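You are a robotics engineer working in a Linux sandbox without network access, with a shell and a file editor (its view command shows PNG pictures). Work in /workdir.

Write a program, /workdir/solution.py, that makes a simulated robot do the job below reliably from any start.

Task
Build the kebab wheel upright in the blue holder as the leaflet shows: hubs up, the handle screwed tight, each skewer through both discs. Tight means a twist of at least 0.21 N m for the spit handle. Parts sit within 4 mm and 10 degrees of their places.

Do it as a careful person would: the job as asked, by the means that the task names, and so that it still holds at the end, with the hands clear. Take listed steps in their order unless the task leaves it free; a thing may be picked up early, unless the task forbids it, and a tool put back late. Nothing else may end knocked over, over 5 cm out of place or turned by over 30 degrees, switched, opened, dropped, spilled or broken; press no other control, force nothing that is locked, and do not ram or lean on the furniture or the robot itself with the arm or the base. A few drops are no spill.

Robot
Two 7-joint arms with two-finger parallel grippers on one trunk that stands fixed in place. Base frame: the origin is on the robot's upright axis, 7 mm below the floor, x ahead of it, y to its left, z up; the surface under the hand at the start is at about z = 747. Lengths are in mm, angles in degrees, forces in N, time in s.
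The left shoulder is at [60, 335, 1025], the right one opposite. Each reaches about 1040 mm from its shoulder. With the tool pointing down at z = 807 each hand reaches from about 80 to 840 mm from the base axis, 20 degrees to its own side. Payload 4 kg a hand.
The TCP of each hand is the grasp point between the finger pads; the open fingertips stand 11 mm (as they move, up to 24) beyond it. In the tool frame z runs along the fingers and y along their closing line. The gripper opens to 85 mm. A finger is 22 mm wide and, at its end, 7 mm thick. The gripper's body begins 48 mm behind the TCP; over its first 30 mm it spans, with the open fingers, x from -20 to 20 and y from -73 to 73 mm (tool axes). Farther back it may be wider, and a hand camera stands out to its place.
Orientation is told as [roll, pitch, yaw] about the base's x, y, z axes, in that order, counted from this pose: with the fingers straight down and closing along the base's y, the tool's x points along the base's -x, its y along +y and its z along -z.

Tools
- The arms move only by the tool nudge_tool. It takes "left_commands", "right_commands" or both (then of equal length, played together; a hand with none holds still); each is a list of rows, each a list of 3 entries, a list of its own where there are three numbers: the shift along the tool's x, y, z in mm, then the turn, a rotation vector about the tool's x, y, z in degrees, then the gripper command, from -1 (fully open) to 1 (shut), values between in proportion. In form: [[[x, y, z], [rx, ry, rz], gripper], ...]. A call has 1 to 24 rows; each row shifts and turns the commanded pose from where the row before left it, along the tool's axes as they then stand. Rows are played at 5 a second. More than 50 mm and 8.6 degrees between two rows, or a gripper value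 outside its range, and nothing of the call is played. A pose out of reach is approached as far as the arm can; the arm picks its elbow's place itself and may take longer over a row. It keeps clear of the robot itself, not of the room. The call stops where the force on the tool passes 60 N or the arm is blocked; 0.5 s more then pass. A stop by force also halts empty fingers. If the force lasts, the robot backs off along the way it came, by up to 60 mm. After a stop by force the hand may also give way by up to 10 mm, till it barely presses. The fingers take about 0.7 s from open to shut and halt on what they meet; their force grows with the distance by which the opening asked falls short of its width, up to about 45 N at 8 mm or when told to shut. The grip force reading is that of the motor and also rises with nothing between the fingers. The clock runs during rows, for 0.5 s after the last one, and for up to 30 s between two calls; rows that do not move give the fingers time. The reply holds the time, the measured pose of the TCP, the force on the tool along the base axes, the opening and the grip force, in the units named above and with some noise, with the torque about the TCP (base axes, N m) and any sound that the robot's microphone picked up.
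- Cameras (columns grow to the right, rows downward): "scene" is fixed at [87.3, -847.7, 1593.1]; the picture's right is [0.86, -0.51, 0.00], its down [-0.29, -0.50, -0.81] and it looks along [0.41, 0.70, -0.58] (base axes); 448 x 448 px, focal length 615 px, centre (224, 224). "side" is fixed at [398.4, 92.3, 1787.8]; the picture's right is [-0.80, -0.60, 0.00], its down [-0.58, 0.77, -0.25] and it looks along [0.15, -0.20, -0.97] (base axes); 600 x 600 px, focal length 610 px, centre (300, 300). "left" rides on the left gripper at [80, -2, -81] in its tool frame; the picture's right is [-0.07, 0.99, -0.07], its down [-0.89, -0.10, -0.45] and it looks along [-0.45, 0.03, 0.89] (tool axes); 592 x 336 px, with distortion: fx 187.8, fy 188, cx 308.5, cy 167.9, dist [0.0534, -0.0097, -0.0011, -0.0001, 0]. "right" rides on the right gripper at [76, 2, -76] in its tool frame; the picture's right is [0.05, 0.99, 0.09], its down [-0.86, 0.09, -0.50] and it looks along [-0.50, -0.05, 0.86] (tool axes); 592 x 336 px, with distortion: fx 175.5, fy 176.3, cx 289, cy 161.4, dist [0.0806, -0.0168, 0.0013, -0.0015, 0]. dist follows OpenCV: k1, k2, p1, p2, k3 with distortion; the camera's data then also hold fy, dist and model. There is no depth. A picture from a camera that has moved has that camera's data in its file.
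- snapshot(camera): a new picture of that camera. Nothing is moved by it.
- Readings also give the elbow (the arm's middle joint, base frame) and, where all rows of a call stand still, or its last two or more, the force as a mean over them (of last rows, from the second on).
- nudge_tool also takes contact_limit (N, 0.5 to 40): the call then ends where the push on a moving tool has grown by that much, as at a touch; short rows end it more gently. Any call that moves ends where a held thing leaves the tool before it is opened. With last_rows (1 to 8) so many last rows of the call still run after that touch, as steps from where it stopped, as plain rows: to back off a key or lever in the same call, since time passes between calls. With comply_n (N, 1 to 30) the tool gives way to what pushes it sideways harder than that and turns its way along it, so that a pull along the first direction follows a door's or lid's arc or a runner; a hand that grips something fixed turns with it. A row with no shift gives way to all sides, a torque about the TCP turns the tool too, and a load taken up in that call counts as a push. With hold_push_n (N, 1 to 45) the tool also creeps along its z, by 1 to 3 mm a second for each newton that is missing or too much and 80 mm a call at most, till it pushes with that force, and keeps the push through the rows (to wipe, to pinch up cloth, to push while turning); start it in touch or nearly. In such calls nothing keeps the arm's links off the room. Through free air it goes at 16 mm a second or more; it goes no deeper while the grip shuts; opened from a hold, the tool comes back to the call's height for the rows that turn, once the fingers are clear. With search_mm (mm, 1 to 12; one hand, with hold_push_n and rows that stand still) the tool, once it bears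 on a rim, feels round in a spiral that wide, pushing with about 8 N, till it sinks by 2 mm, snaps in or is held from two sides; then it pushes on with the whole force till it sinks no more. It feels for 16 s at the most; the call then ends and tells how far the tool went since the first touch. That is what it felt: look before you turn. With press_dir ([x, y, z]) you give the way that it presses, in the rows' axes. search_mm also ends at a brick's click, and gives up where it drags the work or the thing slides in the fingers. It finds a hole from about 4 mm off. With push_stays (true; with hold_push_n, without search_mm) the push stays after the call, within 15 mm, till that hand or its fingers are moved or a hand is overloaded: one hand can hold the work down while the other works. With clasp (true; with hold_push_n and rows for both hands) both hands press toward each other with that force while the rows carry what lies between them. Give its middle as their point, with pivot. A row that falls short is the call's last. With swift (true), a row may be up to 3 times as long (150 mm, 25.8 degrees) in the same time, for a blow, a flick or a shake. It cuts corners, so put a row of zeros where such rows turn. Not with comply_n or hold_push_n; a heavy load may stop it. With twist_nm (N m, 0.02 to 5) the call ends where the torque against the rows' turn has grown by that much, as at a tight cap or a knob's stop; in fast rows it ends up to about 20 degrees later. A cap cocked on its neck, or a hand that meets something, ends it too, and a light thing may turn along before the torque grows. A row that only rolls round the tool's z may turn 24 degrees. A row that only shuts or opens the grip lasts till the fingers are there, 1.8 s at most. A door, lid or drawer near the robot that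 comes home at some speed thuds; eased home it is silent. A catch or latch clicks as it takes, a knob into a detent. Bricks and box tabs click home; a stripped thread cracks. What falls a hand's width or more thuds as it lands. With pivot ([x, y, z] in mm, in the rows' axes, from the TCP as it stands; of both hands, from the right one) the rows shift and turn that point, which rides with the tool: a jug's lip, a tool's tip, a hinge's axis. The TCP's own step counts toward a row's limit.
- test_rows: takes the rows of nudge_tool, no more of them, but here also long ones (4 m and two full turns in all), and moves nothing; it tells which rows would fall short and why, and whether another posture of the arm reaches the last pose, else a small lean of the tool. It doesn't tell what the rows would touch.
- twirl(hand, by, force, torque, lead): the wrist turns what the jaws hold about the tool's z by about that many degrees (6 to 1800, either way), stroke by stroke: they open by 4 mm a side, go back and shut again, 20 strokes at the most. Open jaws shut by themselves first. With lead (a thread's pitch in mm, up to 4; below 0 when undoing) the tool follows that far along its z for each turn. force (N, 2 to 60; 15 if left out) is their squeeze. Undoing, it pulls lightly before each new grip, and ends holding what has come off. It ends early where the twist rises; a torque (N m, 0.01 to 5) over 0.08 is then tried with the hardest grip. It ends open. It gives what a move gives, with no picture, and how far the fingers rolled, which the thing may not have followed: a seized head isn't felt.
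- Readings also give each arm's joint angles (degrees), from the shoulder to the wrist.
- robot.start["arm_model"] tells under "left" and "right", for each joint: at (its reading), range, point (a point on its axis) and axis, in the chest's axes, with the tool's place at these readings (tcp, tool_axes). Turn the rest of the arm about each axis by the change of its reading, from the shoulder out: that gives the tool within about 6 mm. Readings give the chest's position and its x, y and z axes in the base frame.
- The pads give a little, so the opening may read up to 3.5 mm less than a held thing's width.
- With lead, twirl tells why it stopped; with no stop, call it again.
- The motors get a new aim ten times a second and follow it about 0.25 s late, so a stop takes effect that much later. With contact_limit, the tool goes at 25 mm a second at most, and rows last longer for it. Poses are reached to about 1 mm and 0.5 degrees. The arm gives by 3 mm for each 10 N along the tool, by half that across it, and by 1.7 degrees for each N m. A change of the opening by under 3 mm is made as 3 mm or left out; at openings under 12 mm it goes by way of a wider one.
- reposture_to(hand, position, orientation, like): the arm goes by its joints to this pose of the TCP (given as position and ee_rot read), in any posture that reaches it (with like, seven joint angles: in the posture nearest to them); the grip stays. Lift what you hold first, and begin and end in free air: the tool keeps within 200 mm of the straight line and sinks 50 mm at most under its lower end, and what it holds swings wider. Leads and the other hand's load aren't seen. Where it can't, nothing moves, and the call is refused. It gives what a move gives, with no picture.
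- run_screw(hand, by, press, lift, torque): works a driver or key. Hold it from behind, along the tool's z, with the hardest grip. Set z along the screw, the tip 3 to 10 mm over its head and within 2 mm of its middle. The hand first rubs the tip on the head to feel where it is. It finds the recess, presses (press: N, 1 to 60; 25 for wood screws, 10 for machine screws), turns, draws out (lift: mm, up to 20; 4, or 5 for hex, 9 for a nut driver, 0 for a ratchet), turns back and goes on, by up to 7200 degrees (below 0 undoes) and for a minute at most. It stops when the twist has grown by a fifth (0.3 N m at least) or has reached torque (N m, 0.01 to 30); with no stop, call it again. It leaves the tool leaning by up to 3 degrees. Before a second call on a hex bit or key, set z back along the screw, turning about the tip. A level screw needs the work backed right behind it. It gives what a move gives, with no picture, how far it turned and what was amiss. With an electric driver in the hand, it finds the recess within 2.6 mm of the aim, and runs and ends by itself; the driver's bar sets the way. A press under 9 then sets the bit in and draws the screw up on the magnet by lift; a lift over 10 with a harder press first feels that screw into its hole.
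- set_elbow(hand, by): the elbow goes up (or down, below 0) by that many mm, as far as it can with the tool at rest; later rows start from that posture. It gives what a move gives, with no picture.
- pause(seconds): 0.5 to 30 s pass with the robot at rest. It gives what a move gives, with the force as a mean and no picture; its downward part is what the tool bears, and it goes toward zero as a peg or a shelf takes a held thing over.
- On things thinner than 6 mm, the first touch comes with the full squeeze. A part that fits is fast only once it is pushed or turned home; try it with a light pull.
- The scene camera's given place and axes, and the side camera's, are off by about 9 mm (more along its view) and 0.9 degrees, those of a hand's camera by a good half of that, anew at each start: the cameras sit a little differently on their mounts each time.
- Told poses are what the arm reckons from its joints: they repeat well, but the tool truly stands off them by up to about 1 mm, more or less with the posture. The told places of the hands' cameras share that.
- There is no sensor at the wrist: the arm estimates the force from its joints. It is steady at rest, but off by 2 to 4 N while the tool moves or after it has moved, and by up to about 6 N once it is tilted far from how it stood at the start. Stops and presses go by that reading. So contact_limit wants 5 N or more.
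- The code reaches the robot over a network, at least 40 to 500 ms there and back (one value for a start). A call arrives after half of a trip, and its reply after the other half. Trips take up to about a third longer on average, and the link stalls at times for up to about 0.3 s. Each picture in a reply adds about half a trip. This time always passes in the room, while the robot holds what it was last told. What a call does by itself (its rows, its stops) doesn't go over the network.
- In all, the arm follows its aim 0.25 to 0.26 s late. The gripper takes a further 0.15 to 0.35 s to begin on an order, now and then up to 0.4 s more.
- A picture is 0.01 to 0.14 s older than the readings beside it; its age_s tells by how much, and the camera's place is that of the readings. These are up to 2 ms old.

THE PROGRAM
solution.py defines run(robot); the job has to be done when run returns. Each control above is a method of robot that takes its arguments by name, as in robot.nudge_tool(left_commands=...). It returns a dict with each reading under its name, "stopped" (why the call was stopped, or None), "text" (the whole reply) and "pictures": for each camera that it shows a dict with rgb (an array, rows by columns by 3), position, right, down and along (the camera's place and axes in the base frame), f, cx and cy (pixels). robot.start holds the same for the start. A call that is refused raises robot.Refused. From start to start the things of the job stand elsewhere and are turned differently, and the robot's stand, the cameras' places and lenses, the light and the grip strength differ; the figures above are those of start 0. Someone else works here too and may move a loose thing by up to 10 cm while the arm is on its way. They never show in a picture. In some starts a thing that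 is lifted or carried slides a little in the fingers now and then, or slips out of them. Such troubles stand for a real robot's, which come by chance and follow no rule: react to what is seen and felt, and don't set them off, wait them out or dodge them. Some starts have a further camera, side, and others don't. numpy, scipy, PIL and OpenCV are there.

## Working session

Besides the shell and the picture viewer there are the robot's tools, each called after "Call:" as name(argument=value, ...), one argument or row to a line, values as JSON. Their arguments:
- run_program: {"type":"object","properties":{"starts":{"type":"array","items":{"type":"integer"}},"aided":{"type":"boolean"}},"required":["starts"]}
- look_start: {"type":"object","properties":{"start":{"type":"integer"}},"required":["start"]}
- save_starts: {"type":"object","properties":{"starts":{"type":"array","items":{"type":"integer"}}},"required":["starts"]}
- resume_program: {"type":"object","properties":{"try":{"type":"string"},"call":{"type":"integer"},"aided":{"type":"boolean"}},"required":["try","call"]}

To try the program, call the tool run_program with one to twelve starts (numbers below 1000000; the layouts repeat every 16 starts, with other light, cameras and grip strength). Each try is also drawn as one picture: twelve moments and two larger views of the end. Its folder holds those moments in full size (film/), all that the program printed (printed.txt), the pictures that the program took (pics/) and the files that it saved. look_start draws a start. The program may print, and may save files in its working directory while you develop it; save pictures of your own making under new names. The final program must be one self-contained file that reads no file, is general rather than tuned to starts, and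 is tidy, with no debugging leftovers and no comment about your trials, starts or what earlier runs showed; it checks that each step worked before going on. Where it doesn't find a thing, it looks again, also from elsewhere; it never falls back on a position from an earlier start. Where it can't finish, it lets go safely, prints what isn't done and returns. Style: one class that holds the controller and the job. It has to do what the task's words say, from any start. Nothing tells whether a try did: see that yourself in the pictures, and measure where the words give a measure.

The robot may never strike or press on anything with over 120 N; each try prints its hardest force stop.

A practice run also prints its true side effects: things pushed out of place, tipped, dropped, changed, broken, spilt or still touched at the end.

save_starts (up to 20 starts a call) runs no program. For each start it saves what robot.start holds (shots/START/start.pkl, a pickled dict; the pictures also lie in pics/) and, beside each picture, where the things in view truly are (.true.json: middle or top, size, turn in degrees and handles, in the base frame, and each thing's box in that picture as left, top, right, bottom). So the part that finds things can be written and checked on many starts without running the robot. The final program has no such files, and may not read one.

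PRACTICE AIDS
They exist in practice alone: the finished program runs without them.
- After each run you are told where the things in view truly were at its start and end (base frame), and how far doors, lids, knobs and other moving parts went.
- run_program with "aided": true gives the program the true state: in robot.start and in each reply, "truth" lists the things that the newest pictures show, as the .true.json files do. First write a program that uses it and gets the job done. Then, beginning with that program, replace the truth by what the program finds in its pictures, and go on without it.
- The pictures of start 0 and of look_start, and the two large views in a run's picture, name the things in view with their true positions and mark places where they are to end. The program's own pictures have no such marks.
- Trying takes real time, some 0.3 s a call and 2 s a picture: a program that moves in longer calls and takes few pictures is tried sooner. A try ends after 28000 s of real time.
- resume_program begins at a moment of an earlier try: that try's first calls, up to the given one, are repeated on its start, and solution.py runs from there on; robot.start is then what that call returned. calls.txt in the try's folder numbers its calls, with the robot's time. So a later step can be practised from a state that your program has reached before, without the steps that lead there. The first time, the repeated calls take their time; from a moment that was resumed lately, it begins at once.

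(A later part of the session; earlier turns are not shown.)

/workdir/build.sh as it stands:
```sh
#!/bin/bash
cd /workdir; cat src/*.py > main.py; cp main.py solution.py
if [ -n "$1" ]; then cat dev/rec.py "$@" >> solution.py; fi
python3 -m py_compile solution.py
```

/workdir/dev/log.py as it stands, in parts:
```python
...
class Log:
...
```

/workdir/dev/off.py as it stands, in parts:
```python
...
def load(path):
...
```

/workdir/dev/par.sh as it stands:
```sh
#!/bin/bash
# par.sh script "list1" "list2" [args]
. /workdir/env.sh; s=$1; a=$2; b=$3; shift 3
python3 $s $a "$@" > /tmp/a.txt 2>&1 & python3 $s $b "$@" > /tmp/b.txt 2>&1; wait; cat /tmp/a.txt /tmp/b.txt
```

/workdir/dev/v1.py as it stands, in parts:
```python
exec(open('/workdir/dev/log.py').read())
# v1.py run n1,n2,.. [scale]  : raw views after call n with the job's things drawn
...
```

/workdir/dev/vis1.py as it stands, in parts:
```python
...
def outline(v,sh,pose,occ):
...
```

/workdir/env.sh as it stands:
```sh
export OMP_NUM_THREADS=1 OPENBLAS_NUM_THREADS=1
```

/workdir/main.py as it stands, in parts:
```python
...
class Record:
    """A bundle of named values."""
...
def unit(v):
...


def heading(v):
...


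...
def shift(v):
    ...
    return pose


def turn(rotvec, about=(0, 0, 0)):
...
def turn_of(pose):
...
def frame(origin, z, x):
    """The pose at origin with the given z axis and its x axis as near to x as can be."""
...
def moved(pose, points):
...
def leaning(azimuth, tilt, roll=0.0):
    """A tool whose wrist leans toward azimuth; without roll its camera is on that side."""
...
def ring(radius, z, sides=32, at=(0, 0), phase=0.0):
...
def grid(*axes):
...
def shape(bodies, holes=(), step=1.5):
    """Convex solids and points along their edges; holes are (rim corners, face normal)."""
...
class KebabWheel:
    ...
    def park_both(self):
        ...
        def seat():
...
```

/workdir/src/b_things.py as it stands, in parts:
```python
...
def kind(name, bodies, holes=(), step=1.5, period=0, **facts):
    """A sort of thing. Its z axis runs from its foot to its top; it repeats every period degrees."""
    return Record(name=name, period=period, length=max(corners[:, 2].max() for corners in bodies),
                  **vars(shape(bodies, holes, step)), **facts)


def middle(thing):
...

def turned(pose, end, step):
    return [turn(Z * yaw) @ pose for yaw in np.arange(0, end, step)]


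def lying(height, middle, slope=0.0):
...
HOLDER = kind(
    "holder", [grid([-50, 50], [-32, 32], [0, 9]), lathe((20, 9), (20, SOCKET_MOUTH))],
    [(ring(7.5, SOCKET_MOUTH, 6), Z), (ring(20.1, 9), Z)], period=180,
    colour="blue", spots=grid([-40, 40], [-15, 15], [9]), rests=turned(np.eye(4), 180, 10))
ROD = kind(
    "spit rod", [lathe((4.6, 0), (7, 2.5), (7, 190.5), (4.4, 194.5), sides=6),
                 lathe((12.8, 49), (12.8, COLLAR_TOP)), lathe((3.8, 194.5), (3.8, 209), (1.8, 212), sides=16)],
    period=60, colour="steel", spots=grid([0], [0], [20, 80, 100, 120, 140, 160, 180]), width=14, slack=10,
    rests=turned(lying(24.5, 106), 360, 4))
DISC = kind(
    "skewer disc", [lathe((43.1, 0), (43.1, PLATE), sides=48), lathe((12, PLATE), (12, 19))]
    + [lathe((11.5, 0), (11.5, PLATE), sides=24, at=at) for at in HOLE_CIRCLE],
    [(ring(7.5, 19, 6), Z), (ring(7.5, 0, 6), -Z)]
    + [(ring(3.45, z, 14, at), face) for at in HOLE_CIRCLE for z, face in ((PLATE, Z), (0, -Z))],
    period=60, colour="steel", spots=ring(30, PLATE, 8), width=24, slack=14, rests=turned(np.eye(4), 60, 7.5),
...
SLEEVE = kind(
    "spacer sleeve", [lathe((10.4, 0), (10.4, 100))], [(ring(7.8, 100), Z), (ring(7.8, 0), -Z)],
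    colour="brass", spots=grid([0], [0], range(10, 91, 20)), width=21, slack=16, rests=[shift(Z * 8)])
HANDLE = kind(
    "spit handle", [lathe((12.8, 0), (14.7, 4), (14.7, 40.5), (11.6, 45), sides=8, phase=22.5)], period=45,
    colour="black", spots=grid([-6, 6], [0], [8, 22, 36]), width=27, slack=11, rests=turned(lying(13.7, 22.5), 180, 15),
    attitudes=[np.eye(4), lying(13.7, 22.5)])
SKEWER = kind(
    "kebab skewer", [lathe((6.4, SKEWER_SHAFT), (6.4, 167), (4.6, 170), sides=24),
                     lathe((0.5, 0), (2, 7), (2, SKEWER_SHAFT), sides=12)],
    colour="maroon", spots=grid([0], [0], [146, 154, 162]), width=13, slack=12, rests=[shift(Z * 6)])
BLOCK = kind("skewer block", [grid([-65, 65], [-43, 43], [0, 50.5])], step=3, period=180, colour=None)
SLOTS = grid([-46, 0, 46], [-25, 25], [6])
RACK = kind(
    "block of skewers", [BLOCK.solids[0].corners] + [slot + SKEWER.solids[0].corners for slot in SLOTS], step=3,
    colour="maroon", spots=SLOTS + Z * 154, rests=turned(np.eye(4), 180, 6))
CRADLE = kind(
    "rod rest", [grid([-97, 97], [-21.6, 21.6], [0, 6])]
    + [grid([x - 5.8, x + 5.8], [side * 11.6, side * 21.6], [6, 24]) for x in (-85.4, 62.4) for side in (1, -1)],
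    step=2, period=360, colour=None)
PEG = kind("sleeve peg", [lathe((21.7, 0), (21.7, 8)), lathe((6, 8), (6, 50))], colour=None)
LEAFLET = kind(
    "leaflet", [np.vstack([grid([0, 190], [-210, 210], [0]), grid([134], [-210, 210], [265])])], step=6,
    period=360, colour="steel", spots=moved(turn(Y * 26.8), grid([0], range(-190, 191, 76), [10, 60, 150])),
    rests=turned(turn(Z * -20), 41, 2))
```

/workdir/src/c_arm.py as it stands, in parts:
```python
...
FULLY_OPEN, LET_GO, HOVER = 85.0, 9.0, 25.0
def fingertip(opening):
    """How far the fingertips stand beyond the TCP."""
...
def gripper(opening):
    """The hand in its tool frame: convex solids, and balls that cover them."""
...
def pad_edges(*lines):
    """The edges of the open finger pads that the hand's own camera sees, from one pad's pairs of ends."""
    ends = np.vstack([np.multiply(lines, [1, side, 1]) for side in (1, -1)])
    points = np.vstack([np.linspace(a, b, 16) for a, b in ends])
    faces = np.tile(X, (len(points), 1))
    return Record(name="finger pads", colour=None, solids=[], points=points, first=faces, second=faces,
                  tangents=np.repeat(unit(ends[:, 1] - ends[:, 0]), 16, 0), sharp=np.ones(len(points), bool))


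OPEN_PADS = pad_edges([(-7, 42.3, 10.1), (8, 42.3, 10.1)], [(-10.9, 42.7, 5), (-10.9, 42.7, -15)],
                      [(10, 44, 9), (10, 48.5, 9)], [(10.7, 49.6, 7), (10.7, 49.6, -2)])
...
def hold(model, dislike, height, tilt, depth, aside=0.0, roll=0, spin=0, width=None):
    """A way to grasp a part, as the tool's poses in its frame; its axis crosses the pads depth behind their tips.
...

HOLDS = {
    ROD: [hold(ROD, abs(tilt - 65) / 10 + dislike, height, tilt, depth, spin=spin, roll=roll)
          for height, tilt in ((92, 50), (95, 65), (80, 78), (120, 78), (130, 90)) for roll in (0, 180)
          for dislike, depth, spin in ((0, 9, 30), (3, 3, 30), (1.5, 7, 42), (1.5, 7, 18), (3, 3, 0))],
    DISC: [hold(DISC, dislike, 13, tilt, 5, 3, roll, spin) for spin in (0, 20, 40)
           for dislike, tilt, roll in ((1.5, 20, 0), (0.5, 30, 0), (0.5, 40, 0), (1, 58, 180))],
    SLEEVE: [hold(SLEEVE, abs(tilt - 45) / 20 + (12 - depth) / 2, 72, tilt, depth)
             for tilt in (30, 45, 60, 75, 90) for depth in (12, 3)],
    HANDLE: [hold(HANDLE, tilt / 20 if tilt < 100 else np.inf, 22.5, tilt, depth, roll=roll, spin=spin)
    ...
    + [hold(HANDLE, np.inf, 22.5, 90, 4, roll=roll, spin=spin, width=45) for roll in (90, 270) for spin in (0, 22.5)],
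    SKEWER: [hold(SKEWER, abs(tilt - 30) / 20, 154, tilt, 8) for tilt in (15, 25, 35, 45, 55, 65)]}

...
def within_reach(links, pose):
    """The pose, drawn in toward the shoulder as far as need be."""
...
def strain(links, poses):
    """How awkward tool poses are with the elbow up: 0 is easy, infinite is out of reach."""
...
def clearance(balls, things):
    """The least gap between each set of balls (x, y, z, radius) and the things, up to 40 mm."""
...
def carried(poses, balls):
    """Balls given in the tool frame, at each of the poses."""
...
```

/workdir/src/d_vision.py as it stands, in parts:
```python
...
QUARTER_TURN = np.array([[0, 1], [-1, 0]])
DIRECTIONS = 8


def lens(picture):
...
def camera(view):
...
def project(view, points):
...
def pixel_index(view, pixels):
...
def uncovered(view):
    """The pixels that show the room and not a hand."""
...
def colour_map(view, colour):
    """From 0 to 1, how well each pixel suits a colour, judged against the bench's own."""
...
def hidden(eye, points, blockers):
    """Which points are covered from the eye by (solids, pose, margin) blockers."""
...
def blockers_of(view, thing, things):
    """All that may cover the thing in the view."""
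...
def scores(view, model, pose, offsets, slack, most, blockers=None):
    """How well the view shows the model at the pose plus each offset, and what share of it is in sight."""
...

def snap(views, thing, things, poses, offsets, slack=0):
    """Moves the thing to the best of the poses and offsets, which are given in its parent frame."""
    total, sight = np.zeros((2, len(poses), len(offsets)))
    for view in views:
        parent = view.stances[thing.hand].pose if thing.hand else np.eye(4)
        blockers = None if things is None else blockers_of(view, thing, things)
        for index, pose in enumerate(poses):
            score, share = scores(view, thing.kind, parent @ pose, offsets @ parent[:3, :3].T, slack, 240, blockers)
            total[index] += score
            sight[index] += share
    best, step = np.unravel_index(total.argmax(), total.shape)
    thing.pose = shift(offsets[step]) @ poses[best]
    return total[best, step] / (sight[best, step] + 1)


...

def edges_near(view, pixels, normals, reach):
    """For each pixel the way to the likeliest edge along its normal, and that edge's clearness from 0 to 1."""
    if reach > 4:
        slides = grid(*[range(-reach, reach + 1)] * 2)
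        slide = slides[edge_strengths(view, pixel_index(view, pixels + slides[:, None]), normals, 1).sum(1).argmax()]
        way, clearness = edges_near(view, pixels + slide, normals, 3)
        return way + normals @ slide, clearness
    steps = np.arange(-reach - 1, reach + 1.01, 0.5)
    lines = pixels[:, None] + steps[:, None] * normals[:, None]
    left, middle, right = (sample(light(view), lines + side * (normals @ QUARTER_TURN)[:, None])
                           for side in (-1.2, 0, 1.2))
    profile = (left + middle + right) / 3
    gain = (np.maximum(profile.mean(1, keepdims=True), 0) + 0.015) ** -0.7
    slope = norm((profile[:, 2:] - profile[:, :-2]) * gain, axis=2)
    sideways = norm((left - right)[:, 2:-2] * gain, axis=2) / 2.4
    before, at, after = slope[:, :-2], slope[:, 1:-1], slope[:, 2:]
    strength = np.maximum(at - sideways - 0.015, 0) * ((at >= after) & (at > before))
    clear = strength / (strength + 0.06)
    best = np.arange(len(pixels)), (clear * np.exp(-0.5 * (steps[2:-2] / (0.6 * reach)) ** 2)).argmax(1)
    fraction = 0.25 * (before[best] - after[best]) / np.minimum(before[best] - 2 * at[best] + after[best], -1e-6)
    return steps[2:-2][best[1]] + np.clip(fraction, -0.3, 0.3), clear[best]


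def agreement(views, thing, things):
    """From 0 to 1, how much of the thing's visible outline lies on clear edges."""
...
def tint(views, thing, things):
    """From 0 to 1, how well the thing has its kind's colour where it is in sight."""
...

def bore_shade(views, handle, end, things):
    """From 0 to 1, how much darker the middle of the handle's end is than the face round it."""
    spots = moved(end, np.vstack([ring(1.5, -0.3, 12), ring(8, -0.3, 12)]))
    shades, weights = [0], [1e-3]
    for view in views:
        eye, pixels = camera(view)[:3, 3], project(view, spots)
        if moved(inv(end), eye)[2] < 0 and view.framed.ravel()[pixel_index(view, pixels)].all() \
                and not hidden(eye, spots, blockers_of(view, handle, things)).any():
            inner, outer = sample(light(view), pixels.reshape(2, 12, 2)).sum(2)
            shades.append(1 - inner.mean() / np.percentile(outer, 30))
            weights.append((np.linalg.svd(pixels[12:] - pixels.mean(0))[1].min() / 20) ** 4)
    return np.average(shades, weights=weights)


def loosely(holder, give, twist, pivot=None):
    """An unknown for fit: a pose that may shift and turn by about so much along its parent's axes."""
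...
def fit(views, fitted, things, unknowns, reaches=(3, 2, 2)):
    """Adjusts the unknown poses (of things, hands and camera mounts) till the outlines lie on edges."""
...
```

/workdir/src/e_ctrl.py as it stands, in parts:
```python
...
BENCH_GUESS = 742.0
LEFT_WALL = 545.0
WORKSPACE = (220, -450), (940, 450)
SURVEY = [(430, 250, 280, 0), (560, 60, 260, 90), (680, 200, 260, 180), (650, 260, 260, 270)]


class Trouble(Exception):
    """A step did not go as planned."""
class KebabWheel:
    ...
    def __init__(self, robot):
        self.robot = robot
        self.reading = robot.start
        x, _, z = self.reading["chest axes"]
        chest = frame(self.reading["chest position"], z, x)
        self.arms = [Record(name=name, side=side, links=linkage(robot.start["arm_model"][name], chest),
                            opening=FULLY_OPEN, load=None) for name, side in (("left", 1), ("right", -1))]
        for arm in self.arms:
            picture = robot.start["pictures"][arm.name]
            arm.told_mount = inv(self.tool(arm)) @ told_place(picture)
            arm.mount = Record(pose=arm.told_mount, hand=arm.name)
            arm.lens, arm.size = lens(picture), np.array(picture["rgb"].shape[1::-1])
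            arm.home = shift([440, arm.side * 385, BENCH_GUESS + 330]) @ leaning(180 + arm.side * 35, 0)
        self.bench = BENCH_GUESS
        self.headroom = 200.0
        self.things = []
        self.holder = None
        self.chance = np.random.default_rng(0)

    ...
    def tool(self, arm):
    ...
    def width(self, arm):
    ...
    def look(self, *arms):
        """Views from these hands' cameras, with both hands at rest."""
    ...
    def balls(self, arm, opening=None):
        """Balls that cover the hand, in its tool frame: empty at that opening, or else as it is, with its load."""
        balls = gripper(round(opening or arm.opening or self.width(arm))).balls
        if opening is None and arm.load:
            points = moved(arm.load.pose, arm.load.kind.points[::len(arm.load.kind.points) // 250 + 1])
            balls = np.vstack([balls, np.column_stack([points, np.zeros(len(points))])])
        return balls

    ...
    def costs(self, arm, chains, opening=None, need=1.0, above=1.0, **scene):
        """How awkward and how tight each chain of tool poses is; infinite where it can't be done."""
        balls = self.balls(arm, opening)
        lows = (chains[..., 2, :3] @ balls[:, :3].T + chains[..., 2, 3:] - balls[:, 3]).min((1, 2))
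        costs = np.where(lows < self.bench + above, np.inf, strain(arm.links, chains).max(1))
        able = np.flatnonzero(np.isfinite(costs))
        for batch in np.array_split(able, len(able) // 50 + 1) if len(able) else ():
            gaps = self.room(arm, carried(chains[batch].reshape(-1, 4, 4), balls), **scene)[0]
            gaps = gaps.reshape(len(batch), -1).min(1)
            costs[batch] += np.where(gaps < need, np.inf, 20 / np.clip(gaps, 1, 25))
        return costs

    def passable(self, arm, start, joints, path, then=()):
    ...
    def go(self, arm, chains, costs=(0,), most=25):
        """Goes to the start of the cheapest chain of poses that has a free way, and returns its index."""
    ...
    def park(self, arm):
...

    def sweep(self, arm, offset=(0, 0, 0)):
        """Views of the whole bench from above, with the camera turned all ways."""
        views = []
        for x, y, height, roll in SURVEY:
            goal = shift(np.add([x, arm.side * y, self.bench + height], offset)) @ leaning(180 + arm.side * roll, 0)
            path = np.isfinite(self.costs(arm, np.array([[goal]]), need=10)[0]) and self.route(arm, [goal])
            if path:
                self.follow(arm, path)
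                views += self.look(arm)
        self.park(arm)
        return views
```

View /workdir/view/a.png

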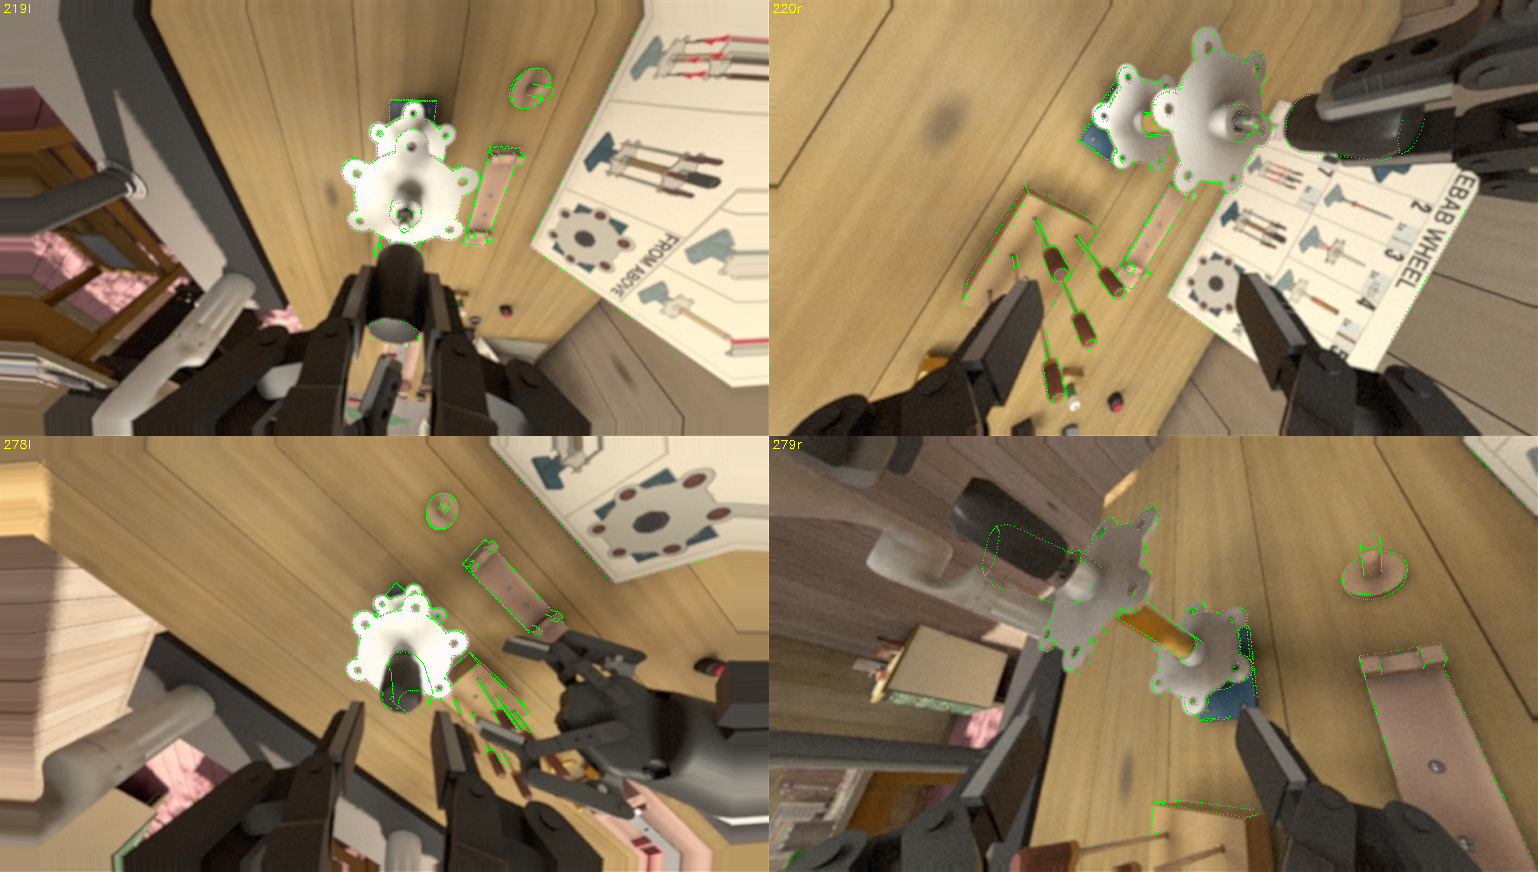

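```bash
cd /workdir && cp -r src src_ctx3 && python3 - <<'EOF'
import re
p='/workdir/src/d_vision.py';s=open(p).read()
a=s.index('def snap(');b=s.index('def edges_near(')
s=s[:a]+'''def distinct(model, found, count, apart):
    """The best of the (score, pose) pairs, without those that lie close to a better one."""
    chosen, marks = [], np.full((1, 2, 3), np.inf)
    for score, pose in sorted(found, key=lambda item: -item[0]):
        ends = moved(pose, [0 * Z, model.length * Z])
        if len(chosen) < count and norm(marks - ends, axis=2).max(1).min() > apart:
            chosen.append((score, pose))
            marks = np.vstack([marks, [ends]])
    return chosen


def snap(views, thing, things, poses, offsets, slack=1, count=1, most=240):
    """The thing's likeliest (score, pose) pairs among the poses and offsets, which are given in its parent frame."""
    total, sight = np.zeros((2, len(poses), len(offsets)))
    for view in views:
        parent = view.stances[thing.hand].pose if thing.hand else np.eye(4)
        blockers = None if things is None else blockers_of(view, thing, things)
        for index, pose in enumerate(poses):
            score, share = scores(view, thing.kind, parent @ pose, offsets @ parent[:3, :3].T, slack, most, blockers)
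            total[index] += score
            sight[index] += share
    found = [(row[index], shift(offsets[index]) @ pose)
             for row, pose in zip(total / (sight + 1), poses) for index in np.argsort(-row)[:8]]
    return distinct(thing.kind, found, count, 5)


def proposals(views, model, low, high, floor, count):
    """The likeliest things of a kind that rest on the bench between two corners."""
    tile, step = (60, 3) if len(model.rests) == 1 else (180, 5)
    offsets, found = grid(*[np.arange(-tile / 2, tile / 2, step)] * 2, [0]), []
    for centre in grid(*(np.arange(a + tile / 2, b + tile / 2, tile) for a, b in zip(low, high)), [floor]):
        nearest = sorted(views, key=lambda view: norm(camera(view)[:3, 3] - centre)
                         + 400 * (1 - uncovered(view).ravel()[pixel_index(view, project(view, centre))]))
        for pose in shift(centre) @ np.array(model.rests):
            score, sight = np.sum([scores(view, model, pose, offsets, 1, 48) for view in nearest[:4]], 0)
            score /= sight + 1
            found += [(score[index], shift(offsets[index]) @ pose) for index in np.argsort(-score)[:12]]
    things = [Record(kind=model, pose=pose, hand=None) for _, pose in distinct(model, found, 8 * count, 20)]
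    yaws = np.unique(np.array([-1, 0, 1]) * norm(turn_of(model.rests[:2][-1] @ inv(model.rests[0]))) / 3)
    for thing in things:
        poses = [turn(Z * yaw, middle(thing)) @ thing.pose for yaw in yaws]
        thing.score, thing.pose = snap(views, thing, None, poses, grid(*[np.arange(-12, 12.1, 1.5)] * 2, [0]), 0)[0]
    return sorted(things, key=lambda thing: -thing.score)[:count]


'''+s[b:]
open(p,'w').write(s)
p='/workdir/src/c_arm.py';s=open(p).read()
s=s.replace('Record(name="finger pads", colour=None, solids=[], points=points, first=faces, second=faces,','Record(name="finger pads", colour=None, length=0, solids=[], points=points, first=faces, second=faces,')
open(p,'w').write(s)
EOF
./build.sh; cat > dev/t6.py <<'EOF'
# in-hand tracking under simulated slides
exec(open('/workdir/dev/log.py').read())
rng=np.random.default_rng(1)
def track(job,views,t):
    res=[]
    poses=[turn(Y*s,t.pinch)@t.pose for s in np.arange(-24,25,1.5)]
    g=[t.pose]+[p for _,p in snap(views,t,job.things,poses,grid(np.arange(-27,28,1.5),[0],np.arange(-27,28,1.5)),count=5)]
    for t.pose in g:
        fit(views,[t],job.things,[loosely(t,[3,.7,3],[2,4,2],t.pinch)],(4,3,2,2))
        res.append((agreement(views,t,job.things),tint(views,t,job.things),t.pose))
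    return res
for run in sys.argv[1].split(','):
    L=Log(run);seen={}
    for n in sorted(L.states):
        if n+2 not in L.files or n+1 not in L.files: continue
        job=L.job(n);arm=next((a for a in job.arms if a.load),None)
        if not arm: continue
        t=arm.load;key=(t.kind.name,job.things.index(t))
        if n-seen.get(key,-99)<12: seen[key]=n;continue
        seen[key]=n
        if not hasattr(t,'pinch'): t.pinch=Z*(fingertip(t.kind.width)-7)
        views=L.views(job,n);p0=t.pose
        t0=time.time();r=track(job,views,t);good=r[0][2];E=lambda p:norm(moved(p,[0*Z,Z*t.kind.length])-moved(good,[0*Z,Z*t.kind.length]),axis=1).max()
        print(run[-7:],n,t.kind.name,'plain %.2f/%.2f'%r[0][:2],'rivals',[f'{a:.2f}/{b:.2f}@{E(p):.0f}' for a,b,p in r[1:] if E(p)>2.5][:3],'%.1fs'%(time.time()-t0),end=' | ')
        down=job.tool(arm)[2,:3]*[-1,0,-1]
        for d,sw in ((8,0),(16,0),(5,8)):
            t.pose=shift(-down*d)@turn(Y*sw,t.pinch)@p0;r=track(job,views,t);b=max(r,key=lambda x:x[0])
            print(f'{r[0][0]:.2f}@{E(r[0][2]):.0f}>{b[0]:.2f}@{E(b[2]):.0f}',end='  ')
        print()
EOF
ls runs | tr '\n' ' '; dev/par.sh dev/t6.py 013_start1,013_start10,013_start11 013_start5,013_start7
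```

```text
002_start5 003_start0 004_start1 005_start0 005_start1 005_start10 005_start11 005_start2 005_start3 005_start4 005_start5 005_start6 005_start7 005_start8 005_start9 006_start0 006_start1 006_start4 006_start5 007_start1 008_start1 009_start1 009_start7 009_start8 009_start9 010_start1 011_start1 012_start1 013_start1 013_start10 013_start11 013_start5 013_start7 _start1 44 spit handle plain 0.39/0.63 rivals [] 0.7s | 0.17@8>0.40@2  0.14@18>0.40@2  0.18@4>0.40@2  
_start1 81 spit rod plain 0.49/0.28 rivals ['0.33/0.31@12', '0.22/0.46@22'] 1.0s | 0.37@9>0.49@0  0.31@16>0.49@0  0.25@17>0.49@0  
_start1 120 skewer disc plain 0.45/0.72 rivals ['0.14/0.81@28', '0.16/0.81@17', '0.11/0.77@24'] 1.2s | 0.14@8>0.44@0  0.11@17>0.45@0  0.19@6>0.45@0  
_start1 152 spacer sleeve plain 0.69/0.88 rivals ['0.58/0.89@7', '0.39/0.88@18'] 0.8s | 0.58@7>0.69@0  0.56@13>0.69@0  0.68@0>0.69@0  
_start1 185 skewer disc plain 0.46/0.76 rivals ['0.20/0.83@8', '0.09/0.82@22', '0.11/0.79@27'] 1.1s | 0.12@8>0.46@0  0.10@15>0.46@0  0.17@5>0.46@0  
_start1 218 spit handle plain 0.47/0.60 rivals ['0.26/0.72@11', '0.37/0.71@4', '0.27/0.57@21'] 0.8s | 0.16@8>0.48@0  0.14@18>0.36@4  0.20@8>0.47@0  
_start1 442 kebab skewer plain 0.48/0.75 rivals ['0.57/0.75@4', '0.52/0.75@6', '0.48/0.75@11'] 0.9s | 0.48@7>0.57@4  0.50@14>0.57@4  0.27@22>0.57@4  
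start10 41 spit rod plain 0.44/0.38 rivals ['0.31/0.52@10', '0.31/0.52@10', '0.34/0.45@7'] 1.1s | 0.34@9>0.44@0  0.32@14>0.44@0  0.20@17>0.44@0  
start11 40 spit rod plain 0.39/0.60 rivals ['0.25/0.68@26', '0.30/0.68@18', '0.24/0.68@23'] 1.1s | 0.34@9>0.39@0  0.30@15>0.40@0  0.21@13>0.39@0  
start11 68 skewer disc plain 0.45/0.85 rivals ['0.13/0.93@17', '0.14/0.92@12', '0.14/0.91@21'] 1.2s | 0.12@7>0.45@0  0.13@16>0.45@0  0.22@6>0.45@0  
start11 100 spacer sleeve plain 0.70/0.89 rivals ['0.46/0.89@13'] 0.8s | 0.57@8>0.70@0  0.56@12>0.70@0  0.39@6>0.70@0  
_start5 41 spit handle plain 0.62/0.86 rivals [] 0.5s | 0.21@6>0.63@1  0.11@16>0.62@1  0.21@4>0.63@1  
_start5 71 spit rod plain 0.46/0.43 rivals ['0.30/0.36@8', '0.29/0.39@8', '0.28/0.39@16'] 1.0s | 0.36@9>0.46@0  0.34@14>0.46@0  0.24@14>0.46@0  
_start5 108 skewer disc plain 0.45/0.82 rivals ['0.14/0.93@11', '0.12/0.93@15', '0.13/0.93@17'] 1.2s | 0.10@8>0.45@0  0.10@16>0.45@0  0.19@6>0.45@0  
_start5 138 spacer sleeve plain 0.57/0.89 rivals ['0.46/0.87@6', '0.40/0.78@17'] 0.8s | 0.47@5>0.57@0  0.44@15>0.57@0  0.33@6>0.57@0  
_start5 165 skewer disc plain 0.36/0.86 rivals ['0.15/0.89@7', '0.12/0.86@8', '0.13/0.86@6'] 1.2s | 0.09@8>0.36@0  0.07@16>0.36@0  0.15@5>0.36@0  
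_start7 41 spit rod plain 0.51/0.52 rivals ['0.35/0.46@10', '0.39/0.49@7', '0.36/0.38@9'] 1.0s | 0.40@9>0.51@0  0.37@14>0.51@0  0.26@13>0.51@0  
_start7 74 skewer disc plain 0.38/0.66 rivals ['0.22/0.66@5', '0.12/0.70@16', '0.22/0.67@4'] 1.2s | 0.14@9>0.52@1  0.16@16>0.52@1  0.23@6>0.38@0  
_start7 112 spacer sleeve plain 0.57/0.88 rivals ['0.35/0.88@8'] 0.9s | 0.58@0>0.58@0  0.34@15>0.58@0  0.58@0>0.58@0  
_start7 139 skewer disc plain 0.49/0.60 rivals ['0.21/0.67@3', '0.17/0.66@6', '0.15/0.63@19'] 1.2s | 0.11@7>0.49@0  0.10@16>0.49@0  0.20@5>0.49@0  
_start7 168 spit handle plain 0.34/0.86 rivals ['0.14/0.76@34', '0.37/0.68@9', '0.24/0.84@14'] 0.6s | 0.37@12>0.41@1  0.35@13>0.42@1  0.39@9>0.41@1  
```

```bash
cd /workdir && python3 - <<'EOF'
def sub(p,a,b):
    p='/workdir/src/'+p;s=open(p).read();assert s.count(a)==1,(p,a,s.count(a));open(p,'w').write(s.replace(a,b))
sub('b_things.py','''    return Record(name=name, period=period, length=max(corners[:, 2].max() for corners in bodies),
                  **vars(shape(bodies, holes, step)), **facts)''','''    outline = shape(bodies, holes, step)
    points = outline.points[np.unique(outline.points // 4, axis=0, return_index=True)[1]]
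    return Record(name=name, period=period, length=max(corners[:, 2].max() for corners in bodies),
                  balls=np.column_stack([points, np.zeros(len(points))]), **vars(outline), **facts)''')
sub('b_things.py','''    rests=turned(lying(24.5, 106), 360, 4))''','''    rests=turned(lying(24.5, 106), 360, 4), attitudes=[lying(10.4, 106, -2.9)])''')
sub('b_things.py','''width=21, slack=16, rests=[shift(Z * 8)])''','''width=21, slack=16, rests=[shift(Z * 8)],
    attitudes=[np.eye(4), lying(10.4, 50)])''')
sub('b_things.py','''width=13, slack=12, rests=[shift(Z * 6)])''','''width=13, slack=12, rests=[shift(Z * 6)],
    attitudes=[lying(4.2, 85, 2.5)])''')
sub('b_things.py','''    colour="black", spots=grid([-6, 6], [0], [8, 22, 36]), width=27, slack=11, rests=turned(lying(13.7, 22.5), 180, 15),
    attitudes=''','''    colour="black", spots=grid([-6, 6], [0], [8, 22, 36]), width=27, slack=11,
    rests=turned(lying(13.7, 22.5), 180, 15), attitudes=''')
sub('b_things.py','''def turned(pose''','''def upright(pose):
    return pose[2, 2] > 0.9


def end_over_end(thing):
    return thing.pose @ turn(X * 180, Z * thing.kind.length / 2)


def turned(pose''')
sub('c_arm.py','''(3, 3, 0))],''','''(3, 3, 0))]
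    + loose_holds(ROD, 30, 106, 165),''')
sub('c_arm.py','''for depth in (12, 3)],''','''for depth in (12, 8, 3)] + loose_holds(SLEEVE, 20, 50, 80),''')
sub('c_arm.py','''    SKEWER: [hold(SKEWER, abs(tilt - 30) / 20, 154, tilt, 8) for tilt in (15, 25, 35, 45, 55, 65)]}''',
'''    SKEWER: [hold(SKEWER, abs(tilt - 30) / 20, 154, tilt, 8) for tilt in (15, 25, 35, 45, 55, 65, 80)]
    + [hold(SKEWER, 5, 155, tilt, depth) for tilt, depth in ((80, 2.5), (90, 4))] + loose_holds(SKEWER, 152)}''')
sub('c_arm.py','''HOLDS = {''','''def loose_holds(model, *heights):
    """Holds by which a long part can be moved from wherever it has fallen."""
    return [hold(model, np.inf, height, tilt, 4, roll=roll)
            for height in heights for tilt in (60, 90, 120) for roll in (0, 180)]


HOLDS = {''')
sub('e_ctrl.py','''            points = moved(arm.load.pose, arm.load.kind.points[::len(arm.load.kind.points) // 250 + 1])
            balls = np.vstack([balls, np.column_stack([points, np.zeros(len(points))])])
''','''            balls = np.vstack([balls, *carried([arm.load.pose], arm.load.kind.balls)])
''')
sub('e_ctrl.py','''20 / np.clip(gaps, 1, 25))
        return costs
''','''20 / np.clip(gaps, 1, 25))
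        return costs + self.setbacks * self.chance.random(len(costs))
''')
sub('e_ctrl.py','''        """How awkward and how tight each chain of tool poses is; infinite where it can't be done."""''',
'''        """How awkward and how tight each chain of tool poses is; infinite where it can't be done.

        After setbacks the costs are blurred, so that other ways get their turn.
        """''')
sub('e_ctrl.py','''        self.headroom = 200.0
        self.things = []
        self.holder = None
''','''        self.headroom = BLIND_HEADROOM
        self.things = []
        self.holder = self.rod = self.sleeve = self.handle = None
        self.discs, self.skewers, self.parts = [], [], []
        self.bore_known = False
        self.twist = 0.0
        self.setbacks = 0
''')
sub('e_ctrl.py','''LEFT_WALL = 545.0
''','''LEFT_WALL = 545.0
HEADROOM, BLIND_HEADROOM = 85.0, 225.0
TIGHT, WELL_TIGHT = 0.21, 0.31
''')
sub('e_ctrl.py','''(650, 260, 260, 270)]
''','''(650, 260, 260, 270)]
SURVEY_OFFSETS = [(0, 0, 0), (-60, 50, 30), (-30, -70, 50)]
''')
p='/workdir/src/e_ctrl.py';s=open(p).read();s=s[:s.index('\n    def sweep(')];open(p,'w').write(s)

open('/workdir/src/d_vision.py','a').write('''

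def refit(views, thing, things, poses, leeway):
    """Fits the thing from each of the poses, and returns (clearness, pose) pairs; leeway makes its unknown."""
    results = []
    for thing.pose in poses:
        fit(views, [thing], things, [leeway(thing)], (4, 3, 2, 2))
        results.append((agreement(views, thing, things) + 0.15 * (tint(views, thing, things) - 0.7), thing.pose))
    return results


def patches(views, model, things, low, high):
    """Clouds of points between two corners that have a kind's colour and belong to no known thing."""
    points = grid(*(np.arange(a, b, 5) for a, b in zip(low, high)))
    votes, sight = np.zeros((2, len(points)))
    for view in views:
        index = pixel_index(view, project(view, points))
        votes += colour_map(view, model.colour)[index]
        sight += uncovered(view).ravel()[index]
    votes /= sight + 1
    points, votes = points[votes > 0.25], votes[votes > 0.25]
    free = clearance(np.pad(points, [(0, 0), (0, 1)])[:, None], things) > 2
    points, votes, clouds = points[free], votes[free] - (points[free, 2] - low[2]) / 1000, []
    while len(points) and len(clouds) < 10:
        near = norm(points - points[votes.argmax()], axis=1) < 50
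        clouds.append(points[near & (votes > 0.8 * votes.max())])
        points, votes = points[~near], votes[~near]
    return clouds


def home_in(views, thing, poses, spreads, chance):
    """Improves poses of a thing that may lie in any attitude by ever smaller random turns; the best come first."""
    heart, offsets = thing.kind.spots.mean(0), grid(*[[-2, -1, 0, 1, 2]] * 3)
    for spread in spreads:
        tries = [pose @ turn(chance.normal(0, spread, 3) * bool(index), heart)
                 for pose in poses for index in range(300 // len(poses))]
        poses = [pose for _, pose in snap(views, thing, None, tries, offsets * (1 + spread / 4), count=12, most=80)]
    return poses


def poses_on(views, model, cloud, chance, count=20000):
    """Of many random poses that touch a cloud of points, those with the most spots on the kind's colour."""
    poses = np.tile(np.eye(4), (count, 1, 1))
    poses[:, :3, :3] = Rotation.from_quat(chance.normal(size=(count, 4))).as_matrix()
    spots = model.spots @ poses[:, :3, :3].transpose(0, 2, 1)
    poses[:, :3, 3] = chance.choice(cloud, count) - spots[range(count), chance.integers(len(model.spots), size=count)]
    spots += poses[:, None, :3, 3]
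    votes = sum(colour_map(view, model.colour)[pixel_index(view, project(view, spots))].sum(1) for view in views)
    return poses[np.argsort(-votes)[:300]]
''')
EOF
cat > src/f_find.py <<'EOF'

    # ------------------------------------------------------------ finding things

    def overview(self, offset):
        """Views of the whole bench from above, with both cameras turned all ways."""
        views = []
        self.park_both()
        for arm in self.arms:
            for x, y, height, roll in SURVEY:
                goal = shift(np.add([x, arm.side * y, self.bench + height], offset)) @ leaning(180 + arm.side * roll, 0)
                chains = np.array([[within_reach(arm.links, shift(Z * rise) @ goal)] for rise in (0, 50)])
                with suppress(NoWay):
                    self.go(arm, chains, self.costs(arm, chains, need=15) + [0, 100])
                    views += self.look(arm)
            self.park(arm)
        return views

    def calibrate(self, views):
        """Finds the holder, and from it and the hands' own finger pads where the cameras truly sit."""
        pads = [Record(kind=OPEN_PADS, pose=np.eye(4), hand=arm.name) for arm in self.arms]
        for arm, pad in zip(self.arms, pads):
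            offsets = grid(*[range(-15, 16)] * 2, range(-30, 31, 2)) @ arm.mount.pose[:3, :3].T
            (_, seen), = snap([view for view in views if view.hand == arm.name], pad, [], [pad.pose], offsets)
            arm.mount.pose = inv(seen) @ arm.mount.pose
        before = [arm.mount.pose for arm in self.arms]
        for holder in proposals(views, HOLDER, *WORKSPACE, self.bench, 4):
            unknowns = [loosely(holder, 10, [0, 0, 5])] + [loosely(arm.mount, 2, 0.5) for arm in self.arms]
            fit(views, [holder, *pads], [], unknowns, (12, 8, 5, 3, 2))
            if agreement(views, holder, []) > 0.35:
                self.holder, self.things, self.bench = holder, [holder], holder.pose[2, 3]
                return pads, unknowns
            for arm, mount in zip(self.arms, before):
                arm.mount.pose = mount
        raise Trouble("the holder is not to be seen")

    def find(self, views, model, count=1):
        """So many things of a kind as they are laid out, or trouble."""
        found = []
        for thing in proposals(views, model, *WORKSPACE, self.bench, 2 * count + 4):
            fit(views, [thing], self.things, [loosely(thing, [3, 3, 0.3], [0, 0, 5], middle(thing))], (4, 3, 2, 2))
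            found.append((agreement(views, thing, self.things), thing.pose))
        things = [Record(kind=model, pose=pose, hand=None, views=views, place=None, haunts=[])
                  for clearness, pose in distinct(model, found, count, 50) if clearness > 0.27]
        if len(things) < count:
            raise Trouble(f"the {model.name} is not to be seen")
        self.things += things
        return things

    def take_stock(self, views):
        """Finds all the things of the job in the views."""
        pads, unknowns = self.calibrate(views)
        self.find(views, LEAFLET)
        rack, = self.find(views, RACK)
        rack.kind = BLOCK
        self.skewers = [Record(kind=SKEWER, pose=rack.pose @ shift(slot), hand=None, views=views, place=None, haunts=[])
                        for slot in SLOTS]
        self.things += self.skewers
        self.discs = sorted(self.find(views, DISC, 2), key=lambda disc: norm(middle(disc) - middle(self.holder)))
        self.sleeve, = self.find(views, SLEEVE)
        unknowns += [loosely(thing, 3, [0, 0, 3]) for thing in self.discs] + [loosely(self.sleeve, 3, 0)]
        fit(views, [self.holder, *pads, *self.discs, self.sleeve], self.things, unknowns)
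        self.bench = np.mean([thing.pose[2, 3] for thing in (self.holder, *self.discs)])
        self.rod, = self.find(views, ROD)
        self.handle, = self.find(views, HANDLE)
        for model, part in (PEG, self.sleeve), (CRADLE, self.rod):
            pose = shift([*middle(part)[:2], self.bench]) @ turn(Z * heading(part.pose[:, 2]))
            self.things.append(Record(kind=model, pose=pose, hand=None))
        for skewer in self.skewers:
            self.measure(skewer, [])
        self.parts = [self.rod, self.discs[0], self.sleeve, self.discs[1], self.handle, *self.skewers]

    def survey(self):
        views = []
        for offset in SURVEY_OFFSETS:
            views += self.overview(offset)
            try:
                self.take_stock(views)
                return
            except Trouble as trouble:
                self.things, missing = [], trouble
        raise missing

    def measure(self, part, views):
        """Refines where a part rests, and returns how clearly the new views show it there."""
        twist = [1.5, 1.5, 0] if upright(part.pose) and not part.kind.period else [0, 0, 4]
        part.views = part.views[-9:] + views
        fit(part.views, [part], self.things, [loosely(part, [2, 2, 1], twist, middle(part))])
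        return agreement(views, part, self.things)

    def in_the_way(self, arm, ignore):
        """What may block the view of the arm's camera."""
        other = self.other(arm)
        return [(thing.kind.solids, thing.pose, 2) for thing in self.things if not thing.hand and thing not in ignore] \
            + [(gripper(round(self.width(other))).solids, self.tool(other), 0)]

    def vantages(self, arm, spots, dislike, extra, ignore):
        """Poses from which the hand's camera sees the spots, and their costs; dislike rates directions to it."""
        poses, aims = self.outlooks
        centre, poses = np.mean(spots, 0), poses.copy()
        poses[:, :3, 3] = centre - np.einsum("nij,nj->ni", poses[:, :3, :3], moved(arm.mount.pose, aims))
        eyes = poses @ arm.mount.pose
        seen = np.einsum("nki,nij->nkj", spots - eyes[:, None, :3, 3], eyes[:, :3, :3])
        offside = abs(seen[..., :2] / np.maximum(seen[..., 2:], 1) - [0, -0.12]) / [0.85, 0.5]
        costs = strain(arm.links, poses) + dislike(unit(eyes[:, :3, 3] - centre)) + aims[:, 2] / 40 \
            + 2 * offside.max((1, 2)) ** 6 + norm(turn_of(poses @ inv(self.tool(arm))), axis=1) / 150
        best = np.argsort(costs + 100 * (poses[:, 2, 3] < self.bench + HEADROOM))[:500]
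        poses, eyes, blockers = poses[best], eyes[best], self.in_the_way(arm, ignore)
        costs = costs[best] + self.costs(arm, poses[:, None], FULLY_OPEN, need=15, above=HEADROOM - 5, extra=extra)
        for index in np.flatnonzero(np.isfinite(costs)):
            costs[index] += 15 * hidden(eyes[index, :3, 3], spots, blockers).mean()
        return poses, costs

    def watch(self, arms, spots, dislike, extra=(), ignore=()):
        """Brings one of these hands' cameras to where it has a good view of the spots, and returns that arm."""
        choices = {arm: self.vantages(arm, np.array(spots), dislike, extra, ignore) for arm in arms}
        arm = min(arms, key=lambda arm: choices[arm][1].min())
        self.go(arm, choices[arm][0][:, None], choices[arm][1], 60)
        return arm

    def examine(self, spots, parts, count=2):
        """Close views of the spots, which lie in these parts, from several sides."""
        views, centre = [], spots.mean(0)

        def dislike(rays):
            return sum(10 * (rays @ unit(camera(view)[:3, 3] - centre)) ** 2 for view in views) \
                + ((rays[:, 2] - 0.65) / 0.25) ** 2

        for _ in range(count):
            arm = self.watch(self.arms, spots, dislike, ignore=parts)
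            views += self.look(arm)
            self.park(arm)
        return views

    def find_bore(self):
        """Looks at the handle's free ends to learn which one has the bore."""
        handle, shades = self.handle, []
        for _ in range(2):
            handle.pose = end_over_end(handle)
            if not upright(handle.pose):
                slant = unit(0.8 * Z - handle.pose[:3, 2])
                arm = self.watch(self.arms, moved(handle.pose, ring(6, -1, 4)), lambda rays: 25 * (1 - rays @ slant),
                                 ignore=[handle])
                if self.measure(handle, self.look(arm)) < CLEAR:
                    raise self.lose(handle, "is no longer where it was")
                self.park(arm)
            shades.append(0.3 if upright(handle.pose) else bore_shade(handle.views, handle, self.things))
        if max(shades) < 0.25:
            raise Trouble("the handle's bore is not to be seen")
        if shades[0] > shades[1]:
            handle.pose = end_over_end(handle)
        self.bore_known = True

    def lose(self, part, why):
        """Forgets where the part is, and returns the trouble to raise."""
        self.things.remove(part)
        part.place, self.headroom = None, BLIND_HEADROOM
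        self.bore_known &= part is not self.handle
        return Trouble(f"the {part.kind.name} {why}")

    def weigh(self, views, part, poses):
        """Fits a lost part from each pose. Returns the results that leave room for all known things, the best first."""
        others = [thing for thing in self.things if thing is not part]
        found = refit(views, part, others, poses, lambda part: loosely(part, 3, 5, middle(part)))
        return distinct(part.kind, [
            (clearness, pose) for clearness, pose in found if moved(pose, part.kind.points)[:, 2].min() > self.bench - 8
            and all(norm(middle(twin) - moved(pose, Z * part.kind.length / 2)) > 10
                    for twin in others if twin.kind is part.kind)], 3, 30)

    def clues(self, views, part, low, high):
        """Where the views suggest a lost part: where it came from or was going to, or on patches of its colour."""
        poses = []
        for place in part.haunts:
            offsets = grid([-2, 0, 2], [-2, 0, 2], np.arange(-8, place.travel + 3, 2))
            poses.append(snap(views, part, self.things, [place.seat()], offsets)[0][1])
        for cloud in patches(views, part.kind, self.things, [*low, self.bench + 3], [*high, self.bench + 240]):
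            nearest = best_views(views, cloud.mean(0), 5)
            poses += home_in(nearest, part, poses_on(nearest, part.kind, cloud, self.chance), (12, 12, 6, 3),
                             self.chance)[:2]
        return [pose for _, pose in self.weigh(views, part, poses)]

    def confirm(self, part, pose):
        """Has a close look at whether the part lies there, and measures it if so."""
        part.pose, self.headroom = pose, HEADROOM
        stand_in = Record(kind=part.kind, pose=pose, hand=None)
        self.things.append(stand_in)
        try:
            part.views = self.examine(moved(pose, part.kind.spots), [stand_in])
        finally:
            self.things.remove(stand_in)
        poses = home_in(part.views, part, [pose, end_over_end(part)], (10, 5, 2), self.chance)
        for clearness, part.pose in self.weigh(part.views, part, [pose, *poses[:5]])[:1]:
            if clearness > 0.3:
                self.things.append(part)
                return True
        self.headroom = BLIND_HEADROOM
        return False

    def refind(self, part):
        """Looks for a part that has been moved or has fallen: round where it was last, then all over the bench."""
        last, views = middle(part)[:2], []
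        for offset, reach in zip(SURVEY_OFFSETS, (170, 350, 600)):
            views += self.overview(offset)
            if any(self.confirm(part, pose) for pose in self.clues(views, part, last - reach, last + reach)):
                if part is self.sleeve and part.pose[2, 2] < 0:
                    part.pose = end_over_end(part)
                part.place = next((place for place in part.haunts if place.targets and sits(part, place)), None)
                return
        raise Trouble(f"the {part.kind.name} is not to be found")
EOF
python3 - <<'EOF'
def sub(p,a,b):
    p='/workdir/src/'+p;s=open(p).read();assert s.count(a)==1,(p,a,s.count(a));open(p,'w').write(s.replace(a,b))
sub('d_vision.py','''        nearest = sorted(views, key=lambda view: norm(camera(view)[:3, 3] - centre)
                         + 400 * (1 - uncovered(view).ravel()[pixel_index(view, project(view, centre))]))
''','''        nearest = best_views(views, centre, 4)
''')
sub('d_vision.py','for view in nearest[:4]]','for view in nearest]')
sub('d_vision.py','''def proposals(''','''def best_views(views, point, count):
    return sorted(views, key=lambda view: norm(camera(view)[:3, 3] - point)
                  + 400 * (1 - uncovered(view).ravel()[pixel_index(view, project(view, point))]))[:count]


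def proposals(''')
sub('d_vision.py','''def bore_shade(views, handle, end, things):
    """From 0 to 1, how much darker the middle of the handle's end is than the face round it."""
    spots = moved(end,''','''def bore_shade(views, handle, things):
    """From 0 to 1, how much darker the middle of the handle's foot is than the face round it."""
    spots = moved(handle.pose,''')
sub('d_vision.py','moved(inv(end), eye)','moved(inv(handle.pose), eye)')
sub('d_vision.py','DIRECTIONS = 8\n','DIRECTIONS = 8\nCLEAR = 0.24\n')
EOF
grep -h "measure" runs/0{06,07,08,09,13}*/diag.txt | awk '{print $5, $4}' | sort | awk '{a[$1]=a[$1]" "$2} END{for(k in a) print k, a[k]}'
```

```text
                                                       
rod  0.44 0.45 0.46 0.47 0.49 0.49 0.53 0.55 0.57 0.58 0.58 0.62
thread  in
bring  in
skewer  0.0 0.0 0.0 0.0 0.0 0.0 0.0 0.0 0.0 0.0 0.0 0.0 0.0 0.0 0.0 0.0 0.0 0.0 0.0 0.0 0.0 0.0 0.0 0.0 0.58
disc  0.02 0.05 0.07 0.44 0.46 0.53 0.55 0.55 0.56 0.56 0.57 0.58 0.58 0.59 0.6 0.6 0.61 0.61
handle  0.2 0.29 0.32 0.34 0.34 0.36 0.37 0.38 0.39 0.4 0.4 0.41 0.41 0.43 0.44 0.44 0.46 0.46 0.47 0.5 0.51 0.51 0.51 0.52 0.53 0.54 0.56 0.56 0.59
['heard:  nudge_tool
sleeve  0.48 0.51 0.51 0.53 0.54 0.57 0.59 0.62 0.64
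```

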